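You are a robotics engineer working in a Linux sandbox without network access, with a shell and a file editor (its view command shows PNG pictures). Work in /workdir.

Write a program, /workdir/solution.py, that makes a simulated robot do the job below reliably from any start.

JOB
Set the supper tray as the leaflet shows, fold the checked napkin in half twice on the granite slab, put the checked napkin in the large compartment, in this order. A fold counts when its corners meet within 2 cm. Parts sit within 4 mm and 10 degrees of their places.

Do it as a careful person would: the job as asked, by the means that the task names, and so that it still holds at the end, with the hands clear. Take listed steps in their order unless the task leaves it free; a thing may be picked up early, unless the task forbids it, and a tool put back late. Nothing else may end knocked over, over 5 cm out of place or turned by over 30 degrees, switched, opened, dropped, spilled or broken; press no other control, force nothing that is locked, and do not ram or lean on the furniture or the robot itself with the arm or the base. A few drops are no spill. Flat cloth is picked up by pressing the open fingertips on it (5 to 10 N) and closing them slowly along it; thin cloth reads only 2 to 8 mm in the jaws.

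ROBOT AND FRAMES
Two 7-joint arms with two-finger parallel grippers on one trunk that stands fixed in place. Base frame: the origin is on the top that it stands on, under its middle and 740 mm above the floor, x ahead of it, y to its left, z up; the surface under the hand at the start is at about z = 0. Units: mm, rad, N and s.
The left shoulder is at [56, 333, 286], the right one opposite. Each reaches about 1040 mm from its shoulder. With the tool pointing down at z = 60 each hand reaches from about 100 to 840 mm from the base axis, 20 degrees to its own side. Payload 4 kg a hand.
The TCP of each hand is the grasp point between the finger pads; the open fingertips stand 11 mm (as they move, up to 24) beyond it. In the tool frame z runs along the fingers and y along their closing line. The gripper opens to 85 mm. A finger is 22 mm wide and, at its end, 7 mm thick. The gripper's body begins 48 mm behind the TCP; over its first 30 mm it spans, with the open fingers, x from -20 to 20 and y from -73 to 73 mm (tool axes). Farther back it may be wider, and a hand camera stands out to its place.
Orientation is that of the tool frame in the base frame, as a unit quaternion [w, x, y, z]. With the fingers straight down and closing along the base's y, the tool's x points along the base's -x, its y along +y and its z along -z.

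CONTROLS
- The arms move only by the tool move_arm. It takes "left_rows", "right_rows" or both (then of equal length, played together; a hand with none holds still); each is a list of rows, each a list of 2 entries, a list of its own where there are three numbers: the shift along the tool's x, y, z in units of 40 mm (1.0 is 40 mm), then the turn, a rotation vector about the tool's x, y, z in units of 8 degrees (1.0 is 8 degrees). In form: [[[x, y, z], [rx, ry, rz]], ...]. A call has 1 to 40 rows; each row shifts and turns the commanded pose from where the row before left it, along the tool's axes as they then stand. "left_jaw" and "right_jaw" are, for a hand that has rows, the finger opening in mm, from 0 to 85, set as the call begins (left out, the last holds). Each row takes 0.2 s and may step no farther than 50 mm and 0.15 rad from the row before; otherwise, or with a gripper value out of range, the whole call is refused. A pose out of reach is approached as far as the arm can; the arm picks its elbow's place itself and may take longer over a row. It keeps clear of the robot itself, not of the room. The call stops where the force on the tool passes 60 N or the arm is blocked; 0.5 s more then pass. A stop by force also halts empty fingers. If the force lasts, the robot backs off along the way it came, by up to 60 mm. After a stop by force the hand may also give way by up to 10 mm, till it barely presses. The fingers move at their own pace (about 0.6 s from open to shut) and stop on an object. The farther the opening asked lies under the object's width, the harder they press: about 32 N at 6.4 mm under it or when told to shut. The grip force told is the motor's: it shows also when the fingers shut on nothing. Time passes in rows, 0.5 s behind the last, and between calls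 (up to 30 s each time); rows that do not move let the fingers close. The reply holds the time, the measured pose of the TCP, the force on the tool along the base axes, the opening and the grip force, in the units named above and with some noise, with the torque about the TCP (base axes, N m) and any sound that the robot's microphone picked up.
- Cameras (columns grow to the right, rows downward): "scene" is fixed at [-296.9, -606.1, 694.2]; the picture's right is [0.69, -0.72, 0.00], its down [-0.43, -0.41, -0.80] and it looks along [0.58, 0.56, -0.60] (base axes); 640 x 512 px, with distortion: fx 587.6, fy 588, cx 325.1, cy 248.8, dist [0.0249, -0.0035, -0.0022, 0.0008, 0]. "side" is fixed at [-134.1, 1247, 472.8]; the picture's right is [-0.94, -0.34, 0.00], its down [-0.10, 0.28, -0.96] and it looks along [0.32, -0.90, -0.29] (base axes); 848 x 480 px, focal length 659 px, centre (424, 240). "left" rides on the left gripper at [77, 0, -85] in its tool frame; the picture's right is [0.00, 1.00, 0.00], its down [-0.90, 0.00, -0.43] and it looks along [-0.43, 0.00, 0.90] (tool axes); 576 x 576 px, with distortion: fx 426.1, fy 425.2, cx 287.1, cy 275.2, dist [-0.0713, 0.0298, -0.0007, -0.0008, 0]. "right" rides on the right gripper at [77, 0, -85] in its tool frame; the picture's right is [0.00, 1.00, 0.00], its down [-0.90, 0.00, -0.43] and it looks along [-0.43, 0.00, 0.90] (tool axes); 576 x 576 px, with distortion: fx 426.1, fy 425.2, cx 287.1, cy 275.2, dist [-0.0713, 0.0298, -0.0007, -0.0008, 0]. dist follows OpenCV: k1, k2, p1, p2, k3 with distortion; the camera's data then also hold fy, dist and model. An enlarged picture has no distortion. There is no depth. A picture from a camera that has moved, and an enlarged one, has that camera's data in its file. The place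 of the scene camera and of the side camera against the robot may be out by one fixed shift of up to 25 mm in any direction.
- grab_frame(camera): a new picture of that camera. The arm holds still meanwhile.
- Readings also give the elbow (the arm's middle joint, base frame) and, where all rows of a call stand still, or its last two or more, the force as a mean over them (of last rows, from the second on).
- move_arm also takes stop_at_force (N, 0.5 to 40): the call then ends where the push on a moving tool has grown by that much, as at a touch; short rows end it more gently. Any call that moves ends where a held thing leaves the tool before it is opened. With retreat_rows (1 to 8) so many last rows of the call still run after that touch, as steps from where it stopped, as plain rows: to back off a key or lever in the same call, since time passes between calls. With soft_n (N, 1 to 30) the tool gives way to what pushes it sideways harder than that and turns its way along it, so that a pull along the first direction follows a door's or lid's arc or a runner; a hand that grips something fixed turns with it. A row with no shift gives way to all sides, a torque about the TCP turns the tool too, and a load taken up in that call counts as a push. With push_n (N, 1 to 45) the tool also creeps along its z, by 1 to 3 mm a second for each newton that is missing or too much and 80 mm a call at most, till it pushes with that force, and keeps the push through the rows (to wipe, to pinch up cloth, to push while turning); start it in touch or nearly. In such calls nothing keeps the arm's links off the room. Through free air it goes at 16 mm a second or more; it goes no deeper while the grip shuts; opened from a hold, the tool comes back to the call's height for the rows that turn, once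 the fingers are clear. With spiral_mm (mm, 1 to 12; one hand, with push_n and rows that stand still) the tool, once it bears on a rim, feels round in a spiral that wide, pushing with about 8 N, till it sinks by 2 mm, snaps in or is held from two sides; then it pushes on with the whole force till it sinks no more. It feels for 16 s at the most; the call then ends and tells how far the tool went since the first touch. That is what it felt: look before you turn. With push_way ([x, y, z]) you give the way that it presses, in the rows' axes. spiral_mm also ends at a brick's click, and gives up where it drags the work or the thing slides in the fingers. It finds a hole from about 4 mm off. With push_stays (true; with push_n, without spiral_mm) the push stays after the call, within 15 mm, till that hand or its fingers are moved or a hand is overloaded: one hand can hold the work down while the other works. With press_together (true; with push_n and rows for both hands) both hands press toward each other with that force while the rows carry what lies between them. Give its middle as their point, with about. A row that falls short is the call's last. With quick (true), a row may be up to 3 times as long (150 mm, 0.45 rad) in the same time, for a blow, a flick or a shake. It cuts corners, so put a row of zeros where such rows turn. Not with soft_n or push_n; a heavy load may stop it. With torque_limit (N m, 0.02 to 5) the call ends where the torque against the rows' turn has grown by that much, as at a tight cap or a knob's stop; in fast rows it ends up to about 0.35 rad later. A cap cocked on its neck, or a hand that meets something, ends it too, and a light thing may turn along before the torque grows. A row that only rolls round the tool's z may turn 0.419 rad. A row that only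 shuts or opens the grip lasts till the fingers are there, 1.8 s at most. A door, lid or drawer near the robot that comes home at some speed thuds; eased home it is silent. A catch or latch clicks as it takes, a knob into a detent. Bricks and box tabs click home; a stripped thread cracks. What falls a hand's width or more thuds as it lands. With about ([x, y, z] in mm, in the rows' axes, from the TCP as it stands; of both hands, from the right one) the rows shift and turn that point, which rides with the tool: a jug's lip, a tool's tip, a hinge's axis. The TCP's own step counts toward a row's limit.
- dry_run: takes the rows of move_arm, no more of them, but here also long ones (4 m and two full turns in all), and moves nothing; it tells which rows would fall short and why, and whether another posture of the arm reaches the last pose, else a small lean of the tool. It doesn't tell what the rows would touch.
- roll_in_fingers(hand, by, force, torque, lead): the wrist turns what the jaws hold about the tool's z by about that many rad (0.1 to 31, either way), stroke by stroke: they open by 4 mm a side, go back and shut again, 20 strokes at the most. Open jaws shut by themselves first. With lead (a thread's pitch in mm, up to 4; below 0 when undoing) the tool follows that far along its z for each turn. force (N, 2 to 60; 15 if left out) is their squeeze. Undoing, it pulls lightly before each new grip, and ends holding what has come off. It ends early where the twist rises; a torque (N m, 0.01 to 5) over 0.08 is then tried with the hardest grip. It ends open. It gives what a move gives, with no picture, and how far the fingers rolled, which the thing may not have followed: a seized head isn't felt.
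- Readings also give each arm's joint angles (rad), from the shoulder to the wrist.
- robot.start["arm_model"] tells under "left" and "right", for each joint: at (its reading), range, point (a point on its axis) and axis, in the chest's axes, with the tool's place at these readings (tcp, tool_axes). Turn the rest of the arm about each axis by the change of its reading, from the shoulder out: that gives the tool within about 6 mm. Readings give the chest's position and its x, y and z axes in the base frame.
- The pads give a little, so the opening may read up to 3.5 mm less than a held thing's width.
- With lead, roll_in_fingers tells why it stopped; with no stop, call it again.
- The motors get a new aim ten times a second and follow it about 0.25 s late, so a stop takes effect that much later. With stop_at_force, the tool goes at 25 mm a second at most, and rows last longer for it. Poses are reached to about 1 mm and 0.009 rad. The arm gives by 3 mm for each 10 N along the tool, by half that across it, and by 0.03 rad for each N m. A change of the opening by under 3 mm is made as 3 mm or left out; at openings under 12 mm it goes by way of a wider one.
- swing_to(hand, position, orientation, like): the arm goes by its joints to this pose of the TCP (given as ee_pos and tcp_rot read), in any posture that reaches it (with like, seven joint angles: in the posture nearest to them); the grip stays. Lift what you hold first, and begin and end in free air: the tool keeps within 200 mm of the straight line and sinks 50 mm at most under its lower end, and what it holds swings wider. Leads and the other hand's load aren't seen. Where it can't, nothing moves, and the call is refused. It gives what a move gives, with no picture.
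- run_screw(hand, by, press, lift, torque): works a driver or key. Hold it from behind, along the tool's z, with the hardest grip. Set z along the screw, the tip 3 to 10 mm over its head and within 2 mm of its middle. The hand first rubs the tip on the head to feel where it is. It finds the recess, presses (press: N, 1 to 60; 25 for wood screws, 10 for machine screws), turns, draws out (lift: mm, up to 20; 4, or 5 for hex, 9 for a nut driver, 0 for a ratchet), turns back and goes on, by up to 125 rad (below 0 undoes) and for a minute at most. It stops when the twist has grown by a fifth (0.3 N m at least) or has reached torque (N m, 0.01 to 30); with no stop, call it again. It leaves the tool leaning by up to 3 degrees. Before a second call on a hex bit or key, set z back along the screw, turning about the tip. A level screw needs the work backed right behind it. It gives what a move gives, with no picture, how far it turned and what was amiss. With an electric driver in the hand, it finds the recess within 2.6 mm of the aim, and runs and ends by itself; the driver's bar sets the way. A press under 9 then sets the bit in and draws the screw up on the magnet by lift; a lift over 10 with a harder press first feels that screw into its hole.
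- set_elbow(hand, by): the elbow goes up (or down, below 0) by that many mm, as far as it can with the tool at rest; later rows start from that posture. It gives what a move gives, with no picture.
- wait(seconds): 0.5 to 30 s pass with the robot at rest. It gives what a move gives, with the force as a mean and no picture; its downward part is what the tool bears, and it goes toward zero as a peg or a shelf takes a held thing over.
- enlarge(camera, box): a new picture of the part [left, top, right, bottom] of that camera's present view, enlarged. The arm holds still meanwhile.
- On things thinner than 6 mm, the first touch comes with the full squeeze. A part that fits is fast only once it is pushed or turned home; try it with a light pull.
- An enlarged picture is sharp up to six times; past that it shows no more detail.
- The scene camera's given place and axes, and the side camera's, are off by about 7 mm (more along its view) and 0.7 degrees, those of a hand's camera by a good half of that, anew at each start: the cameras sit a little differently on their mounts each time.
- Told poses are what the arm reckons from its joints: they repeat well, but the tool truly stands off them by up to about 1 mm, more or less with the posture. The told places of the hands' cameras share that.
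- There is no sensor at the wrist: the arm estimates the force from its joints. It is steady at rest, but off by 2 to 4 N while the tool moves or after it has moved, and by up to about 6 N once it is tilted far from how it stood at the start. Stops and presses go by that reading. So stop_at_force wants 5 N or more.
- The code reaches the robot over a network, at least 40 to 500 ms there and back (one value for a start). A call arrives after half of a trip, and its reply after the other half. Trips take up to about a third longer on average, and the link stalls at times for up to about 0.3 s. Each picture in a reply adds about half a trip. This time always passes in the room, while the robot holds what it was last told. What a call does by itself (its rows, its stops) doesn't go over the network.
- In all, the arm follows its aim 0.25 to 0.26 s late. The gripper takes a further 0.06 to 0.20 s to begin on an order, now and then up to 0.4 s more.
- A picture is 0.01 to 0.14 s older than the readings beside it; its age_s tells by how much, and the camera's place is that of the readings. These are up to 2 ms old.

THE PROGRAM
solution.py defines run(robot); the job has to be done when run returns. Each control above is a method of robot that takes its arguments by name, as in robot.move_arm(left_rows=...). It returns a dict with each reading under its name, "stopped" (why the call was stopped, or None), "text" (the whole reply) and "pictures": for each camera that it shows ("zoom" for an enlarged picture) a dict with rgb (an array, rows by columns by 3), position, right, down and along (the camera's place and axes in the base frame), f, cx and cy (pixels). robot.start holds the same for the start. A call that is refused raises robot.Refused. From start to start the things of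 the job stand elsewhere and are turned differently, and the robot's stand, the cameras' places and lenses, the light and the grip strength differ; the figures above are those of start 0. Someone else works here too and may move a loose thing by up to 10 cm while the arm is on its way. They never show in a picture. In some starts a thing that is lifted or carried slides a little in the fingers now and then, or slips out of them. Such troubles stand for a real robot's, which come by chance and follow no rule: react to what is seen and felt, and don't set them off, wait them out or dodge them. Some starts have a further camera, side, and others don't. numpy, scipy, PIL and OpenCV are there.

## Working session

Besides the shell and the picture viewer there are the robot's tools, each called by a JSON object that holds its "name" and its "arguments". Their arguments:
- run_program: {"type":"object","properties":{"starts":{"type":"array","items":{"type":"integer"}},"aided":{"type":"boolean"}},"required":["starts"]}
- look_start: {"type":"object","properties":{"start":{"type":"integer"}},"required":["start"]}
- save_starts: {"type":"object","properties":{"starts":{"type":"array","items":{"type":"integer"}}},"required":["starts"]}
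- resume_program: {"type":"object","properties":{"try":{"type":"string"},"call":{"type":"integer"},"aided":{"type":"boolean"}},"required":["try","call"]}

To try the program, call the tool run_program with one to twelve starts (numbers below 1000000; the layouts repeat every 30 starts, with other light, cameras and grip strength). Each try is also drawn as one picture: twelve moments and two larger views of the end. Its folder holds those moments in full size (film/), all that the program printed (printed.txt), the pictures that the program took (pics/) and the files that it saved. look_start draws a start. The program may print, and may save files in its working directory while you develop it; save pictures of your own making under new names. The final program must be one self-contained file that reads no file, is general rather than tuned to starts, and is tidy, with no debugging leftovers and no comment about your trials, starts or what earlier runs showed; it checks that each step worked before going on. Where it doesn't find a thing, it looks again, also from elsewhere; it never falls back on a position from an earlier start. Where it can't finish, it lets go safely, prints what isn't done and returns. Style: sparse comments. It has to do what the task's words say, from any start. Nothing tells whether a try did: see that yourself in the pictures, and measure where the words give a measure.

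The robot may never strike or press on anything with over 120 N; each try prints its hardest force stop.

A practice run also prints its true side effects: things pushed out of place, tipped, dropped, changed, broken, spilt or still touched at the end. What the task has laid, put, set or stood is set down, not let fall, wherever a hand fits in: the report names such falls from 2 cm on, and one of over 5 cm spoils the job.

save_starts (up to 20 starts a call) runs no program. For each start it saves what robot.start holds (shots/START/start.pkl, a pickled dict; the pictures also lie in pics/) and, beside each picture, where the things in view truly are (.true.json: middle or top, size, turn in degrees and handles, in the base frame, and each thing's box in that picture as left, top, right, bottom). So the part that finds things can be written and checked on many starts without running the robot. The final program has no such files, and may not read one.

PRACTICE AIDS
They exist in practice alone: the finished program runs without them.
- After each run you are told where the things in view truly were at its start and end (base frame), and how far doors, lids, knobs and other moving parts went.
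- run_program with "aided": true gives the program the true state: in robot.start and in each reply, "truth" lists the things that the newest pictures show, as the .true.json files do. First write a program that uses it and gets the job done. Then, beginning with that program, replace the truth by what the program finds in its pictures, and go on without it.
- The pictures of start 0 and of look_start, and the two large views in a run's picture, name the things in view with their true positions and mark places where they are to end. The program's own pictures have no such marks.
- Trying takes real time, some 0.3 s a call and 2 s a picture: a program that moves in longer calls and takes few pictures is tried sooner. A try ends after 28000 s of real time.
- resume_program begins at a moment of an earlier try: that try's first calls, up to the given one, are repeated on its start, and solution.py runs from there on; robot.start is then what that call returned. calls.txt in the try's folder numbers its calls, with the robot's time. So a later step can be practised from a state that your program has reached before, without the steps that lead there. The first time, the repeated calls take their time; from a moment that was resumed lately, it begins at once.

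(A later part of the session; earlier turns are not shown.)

```bash
cd /workdir; ls; ls dev tmp | head -120; cat tmp/s2.sh; bash tmp/s2.sh 017 "one|two" | cut -c1-220 | head -120
```

```text
dev
pics
runs
shots
solution.py
start0
tmp
dev:
a_motion.py
b_view.py
c_cloth.py
kin_test.py
x1.py
x10.py
x11.py
x12.py
x13.py
x14.py
x2.py
x3.py
x4.py
x5.py
x6.py
x7.py
x8.py
x9.py
xl.py
xlib.py
xm.py
xn.py

tmp:
build.sh
log.txt
m1.png
m2.png
m3.png
mk.sh
mk_start1801
mk_start1831
mk_start1861
mk_start1891
mk_start1951
mk_start2161
mk_start2191
mk_start2221
mk_start2251
mk_start2311
mk_start2521
mk_start2524
mk_start2584
mk_start2611
mk_start2614
mk_start2674
mk_start2701
mk_start2704
mk_start2731
mk_start2734
mk_start2761
mk_start2764
mk_start2791
mk_start2794
mk_start2824
mk_start2851
mk_start2854
mk_start2880
mk_start3241
mk_start3244
mk_start3271
mk_start3301
mk_start3331
mk_start3361
mk_start3391
mk_start3394
mk_start3421
mk_start3451
mk_start3481
mk_start3511
mk_start3541
mk_start3571
mock.py
mont.py
mounts.pkl
runm.py
s2.sh
sum.sh
t.py
t1.py
t2.py
t3.py
t4.py
t5.py
tab.py
trays.pkl
vl.py
vl2.py
#!/bin/bash
for d in $(ls -d /workdir/runs/$1_start* | sort -t t -k3 -V); do echo -n "== ${d##*start} "; grep -E "^variant|^pinched|^LOC ($2|miss|slip|unre)|stopped" $d/log.txt | sed -E 's/^[0-9.]+ (move_arm|swing).*\[.(stopped|right hand|left hand)/\2/; s/\[\[.*\]\] //; s/^LOC //; s/^variant //; s/^pinched /g/; s/ +/ /g' | cut -c1-70 | tr '\n' ';' ; echo; done
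== 3241 (36, 2, 0, 45) ('edge', 26, 3, 0, 0);off 0;tilt 45;g2.0;one top 35 0.51 [7, -5] [-18, -106] sp 324;
== 3271 (26, 2, 0, 45) ('edge', 26, 3, 0, 45);off 0;tilt 45;g0.0;missed;
== 3301 (20, 2, 0, 45) ('edge', 36, 3, 0, 45);off 0;tilt 45;g0.0;missed;
== 3331 (26, 2, 45, 45) ('edge', 36, -4, -3.5, 45);off 1;tilt 45;g2.4;one top 33 0.48 [56, -86] [-23, -97] sp 323;
== 3361 (36, 2, 45, 45) ('edge', 30, -3, -3, 0);off 1;tilt 45;g2.4;one top 32 0.51 [4, -8] [-21, -104] sp 323;
== 3391 (26, 2, 0, 45) ('corner', 56, 14, 0, 45);off -1;tilt 45;g0.0;missed;
== 3421 (26, 2, 45, 20) ('edge', 20, 3, 0, 0);off -1;tilt 20;g0.0;missed;
== 3451 (26, 2, 0, 30) ('edge', 44, -6, -3, 45);off -2;tilt 30;g0.0;missed;
== 3481 (20, 5, 0, 45) ('corner', 48, 10, 0, 0);off 0;tilt 45;g0.0;missed;
== 3511 (26, 2, 45, 30) ('edge', 30, 1, -1.5, 45);off 0;tilt 30;g0.0;missed;
== 3541 (20, 2, 35, 0) ('edge', 30, 6, 0, 55);off 0;tilt 0;g0.0;missed;
== 3571 (16, 2, 0, 30) ('edge', 26, 1, -2, 0);off 0;tilt 30;g0.0;missed;
```

```bash
cd /workdir; cat dev/a_motion.py
```

```text
from functools import lru_cache
from itertools import product

import cv2
import numpy as np
from scipy import ndimage
from scipy.optimize import least_squares
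from scipy.spatial.transform import Rotation

UP = np.array([0.0, 0.0, 1.0])
TOOL_DOWN = np.diag([-1.0, 1.0, -1.0])
STILL = [[0.0, 0.0, 0.0], [0.0, 0.0, 0.0]]
TIP = 24.0  # closed fingertips beyond the TCP
CAMERA = np.array([77.0, 0.0, -85.0])
CAMERA_AXES = Rotation.from_matrix(np.array([[0, 1, 0], [-0.903, 0, -0.43], [-0.43, 0, 0.903]]).T).as_matrix()

# The tray in its own frame: x runs toward the rings, y toward the largest of them.
TRAY = (165.0, 140.0, 18.0)
TRAY_FLOOR, RING_TOP = 6.0, 16.2
RINGS = {"cup": (105.0, 88.0, 36.4), "dish": (105.0, 5.0, 27.0),
         "salt": (86.0, -58.0, 22.5), "pepper": (128.0, -105.0, 22.5)}
SLAB_TOP = 8.0


class Trouble(Exception):
    """A step that did not work out."""


def unit(v):
    v = np.asarray(v, float)
    return v / max(np.linalg.norm(v), 1e-9)


def norm(v):
    return float(np.linalg.norm(v))


def at(xy, z):
    return np.array([xy[0], xy[1], z], float)


def heading(v):
    return float(np.degrees(np.arctan2(v[1], v[0])))


def way(degrees):
    return np.array([np.cos(np.radians(degrees)), np.sin(np.radians(degrees)), 0.0])


def wrap(degrees):
    return (degrees + 180.0) % 360.0 - 180.0


def turn(axis, degrees):
    return Rotation.from_rotvec(unit(axis) * np.radians(degrees)).as_matrix()


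def tool(yaw, pitch=0.0):
    """Fingers down with the camera facing `yaw`; pitch swings the fingertips that way."""
    return turn(UP, yaw) @ turn([0, -1, 0], pitch) @ TOOL_DOWN


def reach_of_tips(gap):
    return float(np.interp(gap, [0, 20, 40, 60, 85], [23.7, 23.9, 21.9, 18.5, 10.6]))


def disc(radius):
    return cv2.getStructuringElement(cv2.MORPH_ELLIPSE, (2 * radius + 1,) * 2)


def hand_boxes(gap):
    """Fingers, linkage, palm, camera and wrist as boxes in the tool frame."""
    tip, half = reach_of_tips(gap), gap / 2
    finger = [((-11, 11), (half, half + 7.5), (tip - 17, tip)),
              ((-12, 12), (half, half + 19), (tip - 42, tip - 17)),
              ((-19, 19), (half * 0.6, 46 + half * 0.64), (-80, tip - 42))]
    mirrored = [(x, (-y[1], -y[0]), z) for x, y, z in finger]
    return finger + mirrored + [((-32, 32), (-42, 42), (-150, -58)), ((45, 112), (-28, 28), (-135, -68)),
                                ((-46, 46), (-46, 46), (-350, -150)), ((40, 90), (-46, 46), (-190, -140))]


@lru_cache(maxsize=None)
def hand_points(gap):
    points = []
    for box in hand_boxes(gap):
        step = 8 if box[2][1] > -20 else 14 if box[2][1] > -50 else 28
        lines = [np.linspace(a, b, int(np.ceil((b - a) / step)) + 1) for a, b in box]
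        points += [p for p in product(*lines) if any(v in ends for v, ends in zip(p, box))]
    return np.array(points)


def subdivide(pose, poses, step, twist=0.13):
    """The poses with enough others between them to keep each step short."""
    p0, r0 = pose
    out = []
    for p1, r1 in poses:
        rot = Rotation.from_matrix(r0.T @ r1).as_rotvec()
        n = int(max(1, np.ceil(norm(p1 - p0) / step), np.ceil(norm(rot) / twist)))
        between = Rotation.from_rotvec(np.arange(1, n + 1)[:, None] / n * rot).as_matrix()
        out += [(p0 + (p1 - p0) * (i + 1) / n, r0 @ between[i]) for i in range(n)]
        p0, r0 = p1, r1
    return out


class Room:
    """What the hands have to keep clear of."""

    def __init__(self):
        self.posts = {}
        self.leaflets = []
        self.tray = None

    def distance(self, points, spare=()):
        x, y, z = points[..., 0], points[..., 1], points[..., 2]
        found = [np.maximum(np.hypot(x, y) - 75, z - 150)]
        for name, (place, radius, top) in self.posts.items():
            if name not in spare:
                found.append(np.maximum(np.hypot(x - place[0], y - place[1]) - radius, z - top))
        for foot, yaw, half in self.leaflets:
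            back, aside = (points - foot) @ way(yaw), np.abs((points - foot) @ way(yaw + 90))
            found += [np.maximum.reduce([0.44 * z - 0.9 * back, aside - half, z - 268]) - 6, 185 - back]
        if self.tray is not None and "tray" not in spare:
            local = np.abs((points - at(self.tray, 0)) @ turn(UP, self.tray[2]))
            found.append(np.maximum.reduce([local[..., 0] - TRAY[0], local[..., 1] - TRAY[1], z - TRAY[2]]))
        if "table" not in spare:
            found.append(z - 11)
        return np.minimum.reduce(found)

    def clearance(self, poses, gap, spare=(), load=None):
        shape = hand_points(int(np.ceil(gap / 5) * 5))
        shape = shape if load is None else np.vstack([shape, load])
        return min(float(self.distance(shape @ r.T + p, spare).min()) for p, r in poses)


class Chain:
    """Kinematics of one arm, for many postures at once."""

    def __init__(self, start, side):
        model = start["arm_model"][side]
        origin, chest = np.array(start["chest position"]), np.array(start["chest axes"])
        self.rest = np.array(model["at"])
        self.limits = np.array(model["range"])
        self.points = np.array(model["point"]) @ chest + origin
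        self.axes = np.array([unit(a) for a in model["axis"]]) @ chest
        self.tcp = np.array(model["tcp"]) @ chest + origin
        self.frame = Rotation.from_matrix((np.array(model["tool_axes"]) @ chest).T).as_matrix()
        self.skews = [np.cross(np.eye(3), a) for a in self.axes]
        self.base = self.points[0]

    def forward(self, q):
        r, t = np.tile(np.eye(3), (len(q), 1, 1)), np.zeros((len(q), 3))
        points, axes = np.zeros((2, len(q), 7, 3))
        for i, k in enumerate(self.skews):
            points[:, i], axes[:, i] = r @ self.points[i] + t, r @ self.axes[i]
            d = (q[:, i] - self.rest[i])[:, None, None]
            r = r @ (np.eye(3) + np.sin(d) * k + (1 - np.cos(d)) * (k @ k))
            t = points[:, i] - r @ self.points[i]
        return r @ self.tcp + t, r @ self.frame, points, axes

    def approach(self, q, pose, rounds):
        """Least joint motion toward a pose, as the arm's own controller goes."""
        for i in range(rounds + 1):
            p, r, points, axes = self.forward(q)
            error = np.hstack([(pose[0] - p) / 300,
                               Rotation.from_matrix(pose[1] @ r.transpose(0, 2, 1)).as_rotvec()])
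            if i == rounds:
                return q, np.linalg.norm(error, axis=1) * 300, points
            jac = np.concatenate([np.cross(axes, p[:, None] - points) / 300, axes], axis=2)
            gram = jac.transpose(0, 2, 1) @ jac + 1e-4 * np.eye(6)
            dq = (jac @ np.linalg.solve(gram, error[..., None]))[..., 0]
            q = q + dq / np.maximum(1, np.abs(dq).max(axis=1, keepdims=True) / 0.4)

    def strain(self, q, miss, points):
        """0 for an easy posture; 1 and more is not to be used."""
        room = np.minimum(q - self.limits[:, 0], self.limits[:, 1] - q)
        room[:, 3] = np.minimum(room[:, 3], (q[:, 3] - 0.25) / 2)
        tight = np.array([0.35, 0.25, 0.35, 0.03, 0.35, 0.08, 0.35])
        easy = np.array([0.9, 0.8, 0.9, 0.14, 0.9, 0.3, 0.8])
        joints = np.clip((easy - room) / (easy - tight), 0, None).max(axis=1)
        elbow = np.clip((520 - points[:, 3, 2]) / 260, 0, None)
        return np.maximum.reduce([joints, elbow, np.clip(miss / 2 - 0.5, 0, None)])

    def postures(self, pose):
        wrist = pose[0] - 310 * pose[1][:, 2] - self.base
        lean = heading(np.cross(self.axes[1], UP))
        q1 = self.rest[0] + np.radians(wrap(heading(wrist) - lean)) * np.sign(self.axes[0, 2])
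        seeds = np.array([[q1 + 0.5 * s * k, 0.6, s, 1.6, 0.0, q6, q7] for s, k in
                          ((0, 0), (0.7, 1), (0.7, -1), (-0.7, 1), (-0.7, -1))
                          for q6 in (0.9, -0.4) for q7 in (-1.5, 1.5)])
        q, miss, points = self.approach(seeds, pose, 22)
        q = np.radians(wrap(np.degrees(q)))
        return q[(self.strain(q, miss, points) < 1) & (q[:, 1] > -0.6)]

    def follow(self, q, poses, spare=0):
        """The worst strain on the way through the poses but the first few, from each posture in q."""
        worst = np.zeros(len(q))
        for i, pose in enumerate(poses):
            before = q
            q, miss, points = self.approach(q, pose, 2)
            if i < min(spare, len(poses) - 1):
                continue
            jump = np.clip(np.abs(q - before).max(axis=1) / 0.35 - 1, 0, None)
            worst = np.maximum.reduce([worst, self.strain(q, miss, points), jump])
            if worst.min() >= 1:
                break
        return worst

    def plan(self, poses, near):
        """The posture from which the poses are followed best, and its strain."""
        q = self.postures(poses[0])
        if not len(q):
            return None, np.inf
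        strain = self.follow(q, subdivide(poses[0], poses, 40))
        rank = strain + 0.02 * np.linalg.norm(q - near, axis=1) + 0.08 * np.abs(q[:, 2]) + 9 * (strain >= 1)
        best = int(np.argmin(rank))
        return q[best], float(strain[best])


class Hand:
    """One arm with its gripper and camera."""

    def __init__(self, robot, readings, room, side):
        self.robot, self.readings, self.room, self.side = robot, readings, room, side
        self.chain = Chain(robot.start, side)
        self.mount = np.zeros(6)

    def read(self, name):
        return np.array(self.readings[f"{self.side}_{name}"], float)

    @property
    def pose(self):
        w, x, y, z = self.read("tcp_rot")
        return self.read("ee_pos"), Rotation.from_quat([x, y, z, w]).as_matrix()

    @property
    def joints(self):
        return self.read("joint angles")

    @property
    def gap(self):
        return float(self.read("finger_gap"))

    def call(self, control, **arguments):
        reply = getattr(self.robot, control)(**arguments)
        self.readings.update(reply)
        return reply

    def rows(self, rows, jaw=None, **options):
        if jaw is not None:
            options[f"{self.side}_jaw"] = float(np.clip(jaw, 0, 85))
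        return self.call("move_arm", **{f"{self.side}_rows": rows}, **options)

    def stay(self, count=1, **options):
        return self.rows([STILL] * count, **options)

    def move(self, poses, step=40.0, settle=0, **options):
        """Through the poses in straight lines; returns why it was stopped, or None."""
        p0, r0 = self.pose
        rows = []
        for p, r in subdivide((p0, r0), poses, step):
            spin = np.degrees(Rotation.from_matrix(r0.T @ r).as_rotvec())
            rows.append([(r0.T @ (p - p0) / 40).tolist(), (spin / 8).tolist()])
            p0, r0 = p, r
        rows += [STILL] * settle
        for i in range(0, len(rows), 40):
            reply = self.rows(rows[i:i + 40], **options)
            if reply["stopped"]:
                return reply["stopped"]
            if "out of reach" in reply["text"] and norm(self.pose[0] - p0) > 4:
                return "out of reach"
        return None

    def swing(self, pose, q):
        x, y, z, w = Rotation.from_matrix(pose[1]).as_quat()
        return self.call("swing_to", hand=self.side, position=pose[0].tolist(),
                         orientation=[w, x, y, z], like=q.tolist())

    def polar(self, pose):
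        """A pose as seen from the arm's base: bearing, radius, height, yaw and lean."""
        p, r = pose
        bearing = heading(p - self.chain.base)
        r = turn(UP, -bearing) @ r
        lean = unit(np.cross(r[:, 2], UP)) * np.degrees(np.arccos(np.clip(-r[2, 2], -1, 1)))
        yaw = heading((turn(lean, -norm(lean)) @ r)[:, 0])
        return np.array([bearing, norm((p - self.chain.base)[:2]), p[2], yaw, lean[0], lean[1]])

    def cartesian(self, polar):
        bearing, radius, z, yaw, *lean = polar
        return (at(self.chain.base + radius * way(bearing), z),
                turn(UP, bearing) @ turn([*lean, 0], norm(lean)) @ tool(yaw + 180))

    def arc(self, a, b):
        count = int(np.abs((b - a) / [8, 80, 80, 20, 12, 12]).max()) + 1
        return [self.cartesian(a + (b - a) * i / count) for i in range(count + 1)]

    def travel(self, poses, jaw=None):
        """Takes the empty hand to the first pose, in a posture that can follow the others."""
        gap = max(self.gap, jaw or 0)
        here, there = self.polar(self.pose), self.polar(poses[0])
        limit = np.clip(self.chain.plan(poses, self.joints)[1] + 0.15, 0.6, 0.97)

        def raised(polar, z, inward=False):
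            radius = np.clip(polar[1], 340, 480) if inward else polar[1]
            return np.array([polar[0], radius, max(z, polar[2]), polar[3], *(polar[4:] * (not inward))])

        def free(path):
            ends = min(self.room.clearance([pose], gap) for pose in (path[0], path[-1]))
            return self.room.clearance(subdivide(path[0], path, 30), gap) > min(15, ends - 2)

        out = [self.pose] + self.arc(raised(here, min(here[2] + 70, 190)), raised(here, 350, True))
        back = self.arc(raised(there, 350, True), raised(there, min(there[2] + 70, 190))) + poses[:1]
        paths = [[self.pose] + self.arc(raised(here, z), raised(there, z)) + poses[:1] for z in (100, 150, 230, 330)]
        paths.append(out + self.arc(raised(here, 350, True), raised(there, 350, True)) + back)
        for path in paths:
            steps = subdivide(path[0], path + poses[1:], 40)
            if free(path) and self.chain.follow(self.joints[None], steps, 3)[0] < limit:
                break
        else:
            q, strain = self.chain.plan(back + poses[1:], self.joints)
            if strain >= 1:
                back = [(at(poses[0][0], max(poses[0][0][2], 200)), poses[0][1]), poses[0]]
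                q, strain = self.chain.plan(back + poses[1:], self.joints)
            if q is None or not free(back) or not free(out):
                raise Trouble("no free way for the arm")
            self.move(out)
            try:
                self.swing(back[0], q)
            except self.robot.Refused as error:
                raise Trouble("the arm can't swing there") from error
            path = back
        stop = self.move(path, step=45, jaw=jaw)
        if stop:
            raise Trouble(f"the arm was stopped on its way: {stop}")

    def easiest(self, options, gap, spare=(), margin=4.0):
        """Of (cost, poses, ...) options the best one that is free and in reach, or None."""
        best, least = None, np.inf
        for option in sorted(options, key=lambda o: o[0]):
            if option[0] >= least:
                break
            if self.room.clearance(option[1], gap, spare) > margin:
                strain = self.chain.plan(option[1], self.joints)[1]
                if strain < 0.95 and option[0] + max(strain - 0.3, 0) < least:
                    best, least = option, option[0] + max(strain - 0.3, 0)
        return best

    def picture(self):
        return View(self.call("grab_frame", camera=self.side)["pictures"][self.side], self.mount, self.gap)

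    def look_at(self, target, distance, yaws=range(0, 360, 30), leans=(0, 12, 25, 40), raise_by=12.0):
        """A picture with the target above the fingers, from as nearly overhead as can be."""
        aside = np.cross(UP, unit(at(target - self.chain.base, 0)))
        options = []
        for yaw, lean, sign in product(yaws, leans, (-1, 1)):
            if lean or sign > 0:
                tilt = turn(aside, sign * lean)
                r = tilt @ tool(yaw, raise_by - 25.5)
                p = target + distance * tilt[:, 2] - r @ CAMERA
                spin = abs(self.polar((p, r))[3] - self.polar(self.pose)[3])
                options.append((lean / 60 + spin / 900, [(p, r)]))
        best = self.easiest(options, 85, margin=22)
        if best is None:
            raise Trouble("no place to look from")
        self.travel(best[1], jaw=85)
        return self.picture()
```

```bash
cd /workdir; cat dev/b_view.py dev/c_cloth.py; cat dev/xn.py dev/x14.py
```

```text
class View:
    """A picture with the place and the lens of its camera."""

    def __init__(self, picture, mount=None, gap=None):
        self.rgb = np.ascontiguousarray(picture["rgb"], np.uint8)
        axes = np.array([picture["right"], picture["down"], picture["along"]], float)
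        self.told = np.array(picture["position"], float), Rotation.from_matrix(axes.T).as_matrix()
        self.focal = np.array([picture["f"], picture.get("fy", picture["f"])], float)
        self.centre = np.array([picture["cx"], picture["cy"]], float) - 0.5
        self.dist = np.array(picture.get("dist", np.zeros(5)), float)
        self.seat(np.zeros(6) if mount is None else mount)
        self.free = np.ones(self.rgb.shape[:2], np.uint8)
        if gap is not None:
            for box in hand_boxes(gap)[:7]:
                corners = (np.array(list(product(*box))) - CAMERA) @ CAMERA_AXES
                pixels = self.project(corners @ self.axes.T + self.position)
                cv2.fillConvexPoly(self.free, cv2.convexHull(pixels.astype(np.int32)), 0)
            self.free = cv2.erode(self.free, np.ones((25, 25), np.uint8))

    def seat(self, mount):
        """Corrects the told place by a shift and a turn (degrees) in the camera's axes."""
        self.position = self.told[0] + self.told[1] @ mount[:3]
        self.axes = self.told[1] @ Rotation.from_rotvec(np.radians(mount[3:])).as_matrix()

    def project(self, points):
        local = (np.asarray(points, float) - self.position) @ self.axes
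        xy = local[..., :2] / np.maximum(local[..., 2:], 1.0)
        x, y = xy[..., 0], xy[..., 1]
        r2 = np.minimum(x * x + y * y, 1.6)
        k1, k2, p1, p2, k3 = self.dist
        radial = 1 + r2 * (k1 + r2 * (k2 + r2 * k3))
        bent = np.stack([x * radial + 2 * p1 * x * y + p2 * (r2 + 2 * x * x),
                         y * radial + 2 * p2 * x * y + p1 * (r2 + 2 * y * y)], axis=-1)
        return np.clip(bent * self.focal + self.centre, -9999, 9999)

    def rays(self, pixels):
        flat = ((np.asarray(pixels, float) - self.centre) / self.focal).reshape(-1, 1, 2)
        xy = cv2.undistortPoints(flat, np.eye(3), self.dist).reshape(np.shape(pixels))
        return np.concatenate([xy, np.ones_like(xy[..., :1])], axis=-1) @ self.axes.T

    def locate(self, pixels, z):
        """Where the pixels' rays meet the level z."""
        rays = self.rays(pixels)
        return self.position + rays * ((z - self.position[2]) / np.minimum(rays[..., 2:], -1e-3))

    def sample(self, points, image=None):
        image = self.rgb if image is None else image
        pixels = self.project(points).astype(np.float32)
        return cv2.remap(image, pixels[..., 0], pixels[..., 1], cv2.INTER_LINEAR)

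    def colours(self, blur=0.6):
        return cv2.GaussianBlur(self.rgb.astype(np.float32), (0, 0), blur) + 1


def grid(centre, yaw, half, step=1.0):
    """Points on the level of `centre`; rows run along `yaw`, columns across it."""
    a, b = (np.arange(-h, h + step / 2, step) for h in np.broadcast_to(half, 2))
    return centre + a[:, None, None] * way(yaw) + b[None, :, None] * way(yaw + 90)


def find_edges(view, image, points, normals, reach):
    """Where `image` falls most steeply along each normal: pixels, their normals, steepness."""
    pixels = view.project(points)
    tangents = view.project(points + np.cross(UP, normals)) - pixels
    across = tangents[:, ::-1] * [1, -1] / np.maximum(np.linalg.norm(tangents, axis=1), 1e-6)[:, None]
    across *= np.sign(np.sum((view.project(points + normals) - pixels) * across, axis=1))[:, None]
    steps = np.arange(-reach - 2, reach + 2.1, 0.5)
    line = (pixels[:, None] + steps[:, None] * across[:, None]).astype(np.float32)
    seen, profile = (cv2.remap(i, line[..., 0], line[..., 1], cv2.INTER_LINEAR) for i in (view.free, image))
    fall = -2 * ndimage.gaussian_filter1d(profile, 1.5, order=1, axis=1, mode="nearest")
    best = np.argmax((fall * (1 - 0.4 * (steps / (reach + 1)) ** 2))[:, 3:-3], axis=1) + 3
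    a, b, c = (fall[np.arange(len(best)), best + k] for k in (-1, 0, 1))
    offset = steps[best] + 0.5 * np.clip(0.5 * (a - c) / np.minimum(a - 2 * b + c, -1e-6), -1, 1)
    return pixels + offset[:, None] * across, across, b * seen.all(axis=1)


def tray_edges():
    """Top edges of the rim and the rings, their outward normals and which side is light."""
    edges = []
    for sign, t in product((1, -1), np.linspace(-0.95, 0.95, 30)):
        edges.append([sign * TRAY[0], t * TRAY[1], TRAY[2], sign, 0, 0, -1])
        edges.append([t * TRAY[0], sign * TRAY[1], TRAY[2], 0, sign, 0, -1])
    for (x, y, radius), angle in product(RINGS.values(), range(0, 360, 10)):
        edges.append([*(at((x, y), RING_TOP) + radius * way(angle)), *way(angle), 1])
        edges.append([*(at((x, y), RING_TOP) + (radius - 4.3) * way(angle)), *-way(angle), 1])
    edges = np.array(edges)
    return edges[:, :3], edges[:, 3:6], edges[:, 6:]


def fit_tray(views, place, mount, calibrate, reaches=(14, 8, 5, 3, 2)):
    """The tray's (x, y, yaw), the camera's seat on its mount, and the share of edges met."""
    points, normals, light = tray_edges()
    images = []
    for view in views:
        rgb = view.colours()
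        images.append((rgb[..., 1] - 0.8 * rgb[..., 2]) * 2 / np.percentile(rgb[view.free > 0, 1], 70))

    def placed(x):
        for view in views:
            view.seat(x[3:] if calibrate else mount)
        return points @ turn(UP, x[2]).T + at(x, 0)

    def misses(x):
        world = placed(x)
        parts = [np.sum((view.project(world[use]) - pixels) * across, axis=1)
                 for view, (use, pixels, across) in zip(views, found)]
        return np.concatenate(parts + ([x[3:] / [1.5, 1.5, 1.5, 0.15, 0.15, 0.15]] if calibrate else []))

    x = np.concatenate([place, mount]) if calibrate else np.array(place, float)
    for reach in reaches:
        world, outward, found, expected = placed(x), normals @ turn(UP, x[2]).T, [], 0
        for view, image in zip(views, images):
            pixels, across, steep = find_edges(view, image, world, outward * light, reach)
            bare = (np.sum((world - view.position) * outward, axis=1) > 0) & (steep != 0)
            use = bare & (steep > 0.035)
            expected += bare.sum()
            found.append((use, pixels[use], across[use]))
        if sum(f[0].sum() for f in found) < 40:
            return np.array(place, float), mount, 0.0
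        x = least_squares(misses, x, loss="soft_l1" if reach > 5 else "cauchy", f_scale=reach / 4, max_nfev=15).x
    return x[:3], x[3:] if calibrate else mount, float(np.sum(np.abs(misses(x)) < 1.3) / expected)


class Outline:
    """The napkin's outline: four sides, each a curve round a rectangle."""

    def __init__(self, centre, yaw, sides):
        self.sides = sides
        self.corners = []
        for k in range(4):
            (a, b), (c, d) = sides[k][[-8, -1]], sides[(k + 1) % 4][[7, 0]]
            ahead, back = unit(unit(b - a) + way(yaw + 90 * k + 90)), unit(unit(d - c) + way(yaw + 90 * k))
            self.corners.append(b + ahead * np.linalg.solve(np.array([ahead[:2], -back[:2]]).T, (d - b)[:2])[0])
        self.corners = np.array(self.corners)
        self.centre, self.yaw = centre, yaw
        self.points = np.concatenate([np.vstack([s, c]) for s, c in zip(sides, self.corners)])
        self.size = np.array([np.median(sides[k] @ way(yaw + 90 * k)) - np.median(sides[k + 2] @ way(yaw + 90 * k))
                              for k in (0, 1)])

    def edge(self, near, inward):
        """The point of the outline that lies in line with `near` along `inward`."""
        side = self.sides[int(np.round(wrap(heading(-inward) - self.yaw) / 90)) % 4]
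        aside = np.abs((side - near) @ np.cross(UP, inward))
        return near + inward * np.mean((side[aside < aside.min() + 9] - near) @ inward)


def see_napkin(view, near, half=270):
    """The outline of the checked cloth near a point, or None."""
    points = grid(near, 0, half)
    rgb, free = view.sample(points, view.colours(0.9)), view.sample(points, view.free) > 0
    red, green, blue = np.moveaxis(rgb + 1, -1, 0)
    checks = ((red - 2 * green + blue) / (red + green + blue) > 0.22) & (red > 1.9 * green) & (red > 40) & free
    checks = cv2.morphologyEx(checks.astype(np.uint8), cv2.MORPH_OPEN, disc(2))
    count, labels = cv2.connectedComponents(cv2.dilate(checks, disc(15)))
    if count < 2:
        return None
    cloth = checks * (labels == 1 + np.argmax(np.bincount(labels[checks > 0])[1:]))
    if cloth.sum() < 1500:
        return None
    middle, size, yaw = cv2.minAreaRect(points[cloth > 0][:, :2].astype(np.float32))
    centre, size = at(middle, near[2]), np.array(size) / 2

    # A colour table learnt inside and outside the red checks tells cloth from ground.
    hull = cv2.fillConvexPoly(np.zeros_like(checks), cv2.convexHull(cv2.findNonZero(cloth)), 1)
    away = cv2.distanceTransform(1 - hull, cv2.DIST_L2, 3)
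    shade = np.log(rgb + 1)
    cells = np.stack([(shade[..., 0] - shade[..., 1]) * 30 + 8, (shade[..., 1] - shade[..., 2]) * 30 + 12,
                      shade[..., 1] * 9 - 15], axis=-1)
    cells = np.ravel_multi_index(tuple(np.moveaxis(cells.astype(int), -1, 0)), (64, 40, 40), mode="clip")
    inside, outside = (ndimage.gaussian_filter(np.bincount(cells[m], minlength=102400).reshape(64, 40, 40)
                                               / max(m.sum(), 1), 1.0).ravel()
                       for m in ((hull > 0) & free, (away > 14) & (away < 45) & free))
    vote = ((inside - outside) / (inside + outside + 2e-6))[cells].astype(np.float32) * free

    sides, seen = [], []
    for k in range(4):
        out, depth, length = yaw + 90 * k, size[k % 2], size[1 - k % 2]
        band = grid(centre + (depth - 10) * way(out), out, (36, max(length - 12, 12)))
        cell = (band - points[0, 0]).astype(np.float32)
        votes = cv2.remap(vote, cell[..., 1], cell[..., 0], cv2.INTER_LINEAR)
        gain = ndimage.gaussian_filter1d(np.cumsum(votes, axis=0), 7, axis=1, mode="nearest")
        best = ndimage.gaussian_filter1d(np.argmax(gain, axis=0) + 0.5, 4, mode="nearest")
        sides.append((band[0] + best[:, None] * way(out))[::3])
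        seen.append(view.sample((sides[-1] + 4 * way(out))[None], view.free).mean())
    outline = Outline(centre, yaw, sides)
    outline.whole = min(seen) > 0.9
    return outline

import os, time, pickle
from itertools import combinations
np.set_printoptions(precision=1, suppress=True, linewidth=200)
LOG = open('log.txt', 'a')
def log(*a): print(*a, file=LOG, flush=True)
def start_no(): return int(os.getcwd().split('start')[-1].split('_')[0])
_call = Hand.call
TRUTH = {}
def _logged(self, control, **k):
    t = time.time()
    r = _call(self, control, **k); h = self.side
    for x in r.get('truth', []): TRUTH[x['name']] = x
    if h+'_ee_pos' in r:
        known = ('_ee_pos','_tcp_rot','_ft_force','_torque','_finger_gap','_grasp_force','_joint angles','_elbow','chest','time','joints allow','mean force','stops so far')
        extra = [l[:200] for l in r['text'].split('\n') if not any(x in l.split(':')[0] for x in known)]
        log('%.1f' % r['time'], control, h, {a: (len(v) if 'rows' in a and not isinstance(v, int) else v) for a, v in k.items() if a not in ('hand','position','orientation','like')}, '->', r[h+'_ee_pos'], 'F', r[h+'_ft_force'], 'T', r[h+'_torque'], 'gap', r[h+'_finger_gap'], r[h+'_grasp_force'], 'q', np.round(r[h+'_joint angles'], 2).tolist(), extra or '', 'real %.1f' % (time.time()-t))
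    return r
Hand.call = _logged
def zoom_at(H, cam, P, size):
    c = H.robot.start['pictures'][cam]
    d = np.array(P, float) - c['position']; z = d @ c['along']
    u, v = c['cx'] + c['f']*(d @ c['right'])/z, c['cy'] + c['f']*(d @ c['down'])/z
    h, w = c['rgb'].shape[:2]; a = min(w/2, size/2*c['f']/z); b = a*h/w
    u = np.clip(u, a, w-a); v = np.clip(v, b, h-b)
    return H.call('enlarge', camera=cam, box=[int(x) for x in (u-a, v-b, u+a, v+b)])['pictures']['zoom']
def own(): return np.array(TRUTH['checked napkin']['own_corners'])
def setup(robot, sides=('right',)):
    for x in robot.start['truth']: TRUTH[x['name']] = x
    slab = np.array(TRUTH['granite slab']['top']); tray = slab + [-14, 370, 0]
    room = Room(); room.tray = np.array([tray[0], tray[1], -1.0]); room.leaflets = [(at(tray + [193, 46, 0], 0), -1.0, 235), (at(tray + [193, 820, 0], 0), -1.0, 235)]
    for n, r, h in (('soup cup', 42, 68), ('soup cup cover', 42, 34), ('salt pot', 17, 54), ('pepper pot', 17, 54), ('relish dish', 26, 32)):
        if n in TRUTH: room.posts[n] = (TRUTH[n]['centre'][:2], r, h)
    rd = dict(robot.start); hands = {s: Hand(robot, rd, room, s) for s in ('left', 'right')}
    L = hands['left']; L.travel([L.cartesian([50, 400, 350, 0, 0, 0])])
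    H = hands['right']; b = heading(H.chain.base - tray)
    views = [H.look_at(at(tray, 12), 440, [b + o + d for d in (0, -20, 20, -40, 40)], raise_by=6) for o in (-80, 0, 80)]
    room.tray, H.mount, q = fit_tray(views, room.tray, H.mount, True)
    log('calibrated', room.tray, H.mount.round(2).tolist(), q)
    pickle.dump(H.mount, open('mount.pkl', 'wb'))
    return hands, slab
def look_cloth(H, near, dist, tag, z=9.5):
    V = H.look_at(at(near, z), dist, [89, 179, 269, 359]); O = see_napkin(V, at(near, z))
    log('PIC', tag, 'size', O.size, 'whole', O.whole)
    return O
class Fr:
    def __init__(s, K1, u, v, order): s.K1, s.u, s.v, s.order = at(K1, 0), u, v, list(order)
    def P(s, a, b): return s.K1 + a*s.u + b*s.v
    def n(s, f): return np.sin(np.radians(f))*s.u + np.cos(np.radians(f))*s.v
    def hd(s, f): return heading(s.n(f))
    def note(s, tag):
        t = TRUTH['checked napkin']; c = own()[s.order]
        L = np.array([[round((k - s.K1) @ s.u), round((k - s.K1) @ s.v), k[2]] for k in c]).astype(int)
        log('LOC', tag, L.tolist(), 'top', int(t['top_z']), t['lies_open'], (L[0]-L[2])[:2].tolist(), (L[1]-L[3])[:2].tolist(), 'sp', int(max(norm(a-b) for a, b in combinations(c, 2)))); return c
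def track5(pts, flip, z0):
    out = []
    for p, h, hd, t, *r in pts:
        R = turn(np.cross(UP, way(hd)), t) @ turn(way(hd), r[0] if r else 0) @ tool(hd + flip)
        out.append((at(p, z0 + h) - TIP*R[:, 2], R))
    return out
def rollpath(F, g, end, D, phi1, h, k, last, tilt, t0=0, tend=30, roll=0, rise=45, hend=12, hd0=0):
    D0 = norm(at(end - g, 0)); f0 = np.degrees(np.arctan2((end-g) @ F.u, (end-g) @ F.v))
    pts = [(g, 0, F.hd(hd0), t0, roll), (g + 0.3*rise*F.n(0), 0.6*rise, F.hd(hd0*0.7 + k*phi1*0.3), t0 + (tilt-t0)*0.6, roll*0.6), (g + 0.9*rise*F.n(phi1/2), rise, F.hd(hd0*0.3 + k*phi1*0.7), tilt, roll*0.3), (g + D*F.n(phi1), 30 + (h-20), F.hd(k*phi1), tilt)]
    for s in np.linspace(0, 1, 7)[1:]:
        f = phi1 + (f0-phi1)*s
        pts.append((g + (D + (D0-D)*s)*F.n(f), h if s < 0.9 else hend, F.hd(k*phi1*(1-s) + last*s), min(tilt, tend + 45*(1-s))))
    return pts
def pinch(H, pose, jaw, force=7, lift=0.0):
    p, R = pose; p = p + (TIP - reach_of_tips(jaw))*R[:, 2] + lift*UP
    H.move([(p + 2*UP, R)], step=20, jaw=jaw)
    H.stay(3, push_n=force)
    H.stay(2, push_n=force, jaw=0)
    log('pinched', H.gap)
def release(H, v, kind, z0, opening=22):
    H.stay(1, jaw=opening)
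    p, R = H.pose
    if kind == 0:
        H.move([(p + 8*UP - 12*R[:, 2], R), (p - 25*R[:, 2] + 70*UP, R)], step=25)
    else:
        low = (hand_points(int(opening))[:40*3] @ R.T + p)[:, 2].min()
        low = (hand_points(int(opening)) @ R.T + p)[:, 2].min()
        p = p + (z0 + 1.5 - low)*UP
        H.move([(p, R), (p + kind*v, R), (p + (kind + 10)*v + 70*UP, R)], step=12)
V1 = [(36, 2, 0, 45), (26, 2, 0, 45), (20, 2, 0, 45), (26, 2, 45, 45), (36, 2, 45, 45), (26, 2, 0, 45), (26, 2, 45, 20), (26, 2, 0, 30), (20, 5, 0, 45), (26, 2, 45, 30), (20, 2, 35, 0), (16, 2, 0, 30)]
V2 = [('edge', 26, 3, 0, 0), ('edge', 26, 3, 0, 45), ('edge', 36, 3, 0, 45), ('edge', 36, -4, -3.5, 45), ('edge', 30, -3, -3, 0), ('corner', 56, 14, 0, 45),
      ('edge', 20, 3, 0, 0), ('edge', 44, -6, -3, 45), ('corner', 48, 10, 0, 0), ('edge', 30, 1, -1.5, 45), ('edge', 30, 6, 0, 55), ('edge', 26, 1, -2, 0)]
def fold(H, F, g, m, jaw, a, phi, last, rel, z, target, t0=0, tilts=(45, 38, 30, 22, 15), hd0=0, short=1.0, h=20):
    D = 2*((161.5 - m - 2)*np.cos(np.radians(phi)) - a*np.sin(np.radians(phi)))*short
    path = lambda end, tilt, f: track5(rollpath(F, g, end, D, phi, h, 2, last, tilt, t0, min(30, tilt), hd0=hd0), f, z)
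    end = target() - 18*F.u - 20*F.v
    pre = lambda W: [(W[0][0] + 50*UP, W[0][1])] + W
    b = H.easiest([(0.02*(45 - t), pre(path(end, t, f)), t, f) for t in tilts for f in (90, -90)], jaw, spare=('table',))
    if b is None: log('LOC unreachable'); return False
    W, tilt, fl = b[1:]
    log('variant tilt', tilt)
    H.travel(W, jaw=jaw)
    pinch(H, W[1], jaw); H.picture(); log('PIC grip')
    if H.gap < 1.2: H.stay(1, jaw=jaw); log('LOC missed'); return False
    if H.move(W[2:5], step=25): log('LOC slipped'); return False
    F.note('mid')
    W = path(target(), tilt, fl)
    H.move(W[4:], step=25); H.picture(); log('PIC held'); F.note('held')
    release(H, F.v, rel, z)
    return True
def run(robot):
    hands, slab = setup(robot); H = hands['right']; s = start_no(); i = (s//30) % 12
    jaw, over, rel, tilt = V1[i]; log('variant', V1[i], V2[i])
    O = look_cloth(H, slab, 520, 'flat')
    order = [1, 2, 0, 3] if slab[1] < -700 else [1, 0, 2, 3]
    K = own()[order]; u = unit(at(K[1]-K[0], 0)); v = at(K[2]-K[0], 0); v = unit(v - (v @ u)*u)
    F = Fr(K[0], u, v, order); a = 74
    e = at(O.edge(F.P(a, 0), v), 0); g = e + (jaw/2 + over)*v; m = (g - F.K1) @ v + jaw/2
    log('variant off', round((e - F.K1) @ v))
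    if not fold(H, F, g, m, jaw, a, 24, -8, rel, 9.5, lambda: at(own()[order[2]], 0) + (a + 2)*u + (6 - m)*v, tilts=(tilt,)): return
    O = look_cloth(H, slab + 70*v, 470, 'one', 10.5); K1, K2, K3, K4 = F.note('one')
    if max(norm(K1-K3), norm(K2-K4)) > 40: return
    kind, jaw, over, t0, rel = V2[i]
    v2 = unit(at(K4-K3, 0)); u2 = unit(-v - (-v @ v2)*v2); G = Fr(K3, u2, v2, order)
    goal = lambda: at(own()[[order[1], order[3]]].mean(0), 0)
    if kind == 'edge':
        a = 58; e = at(O.edge(G.P(a, 0), v2), 0); g = e + (jaw/2 + over)*v2; m = (g - G.K1) @ v2 + jaw/2
        ok = fold(H, G, g, m, jaw, a, 10, -8, rel, 10.5, lambda: goal() + a*u2 + (4 - m)*v2, t0, short=0.85, h=25)
    else:
        c = at((K1 + K3)/2, 0); g = c + over*unit(u2 + v2); a = over*0.7; m = over*0.7 + 8
        ok = fold(H, G, g, m, jaw, a, 20, 0, rel, 8, lambda: goal() + a*u2 + (0 - m)*v2, 0, short=0.85, h=30, hd0=-45)
    if ok:
        look_cloth(H, goal() + 80*u2 - 80*v2, 400, 'two', 12); G.note('two')
```

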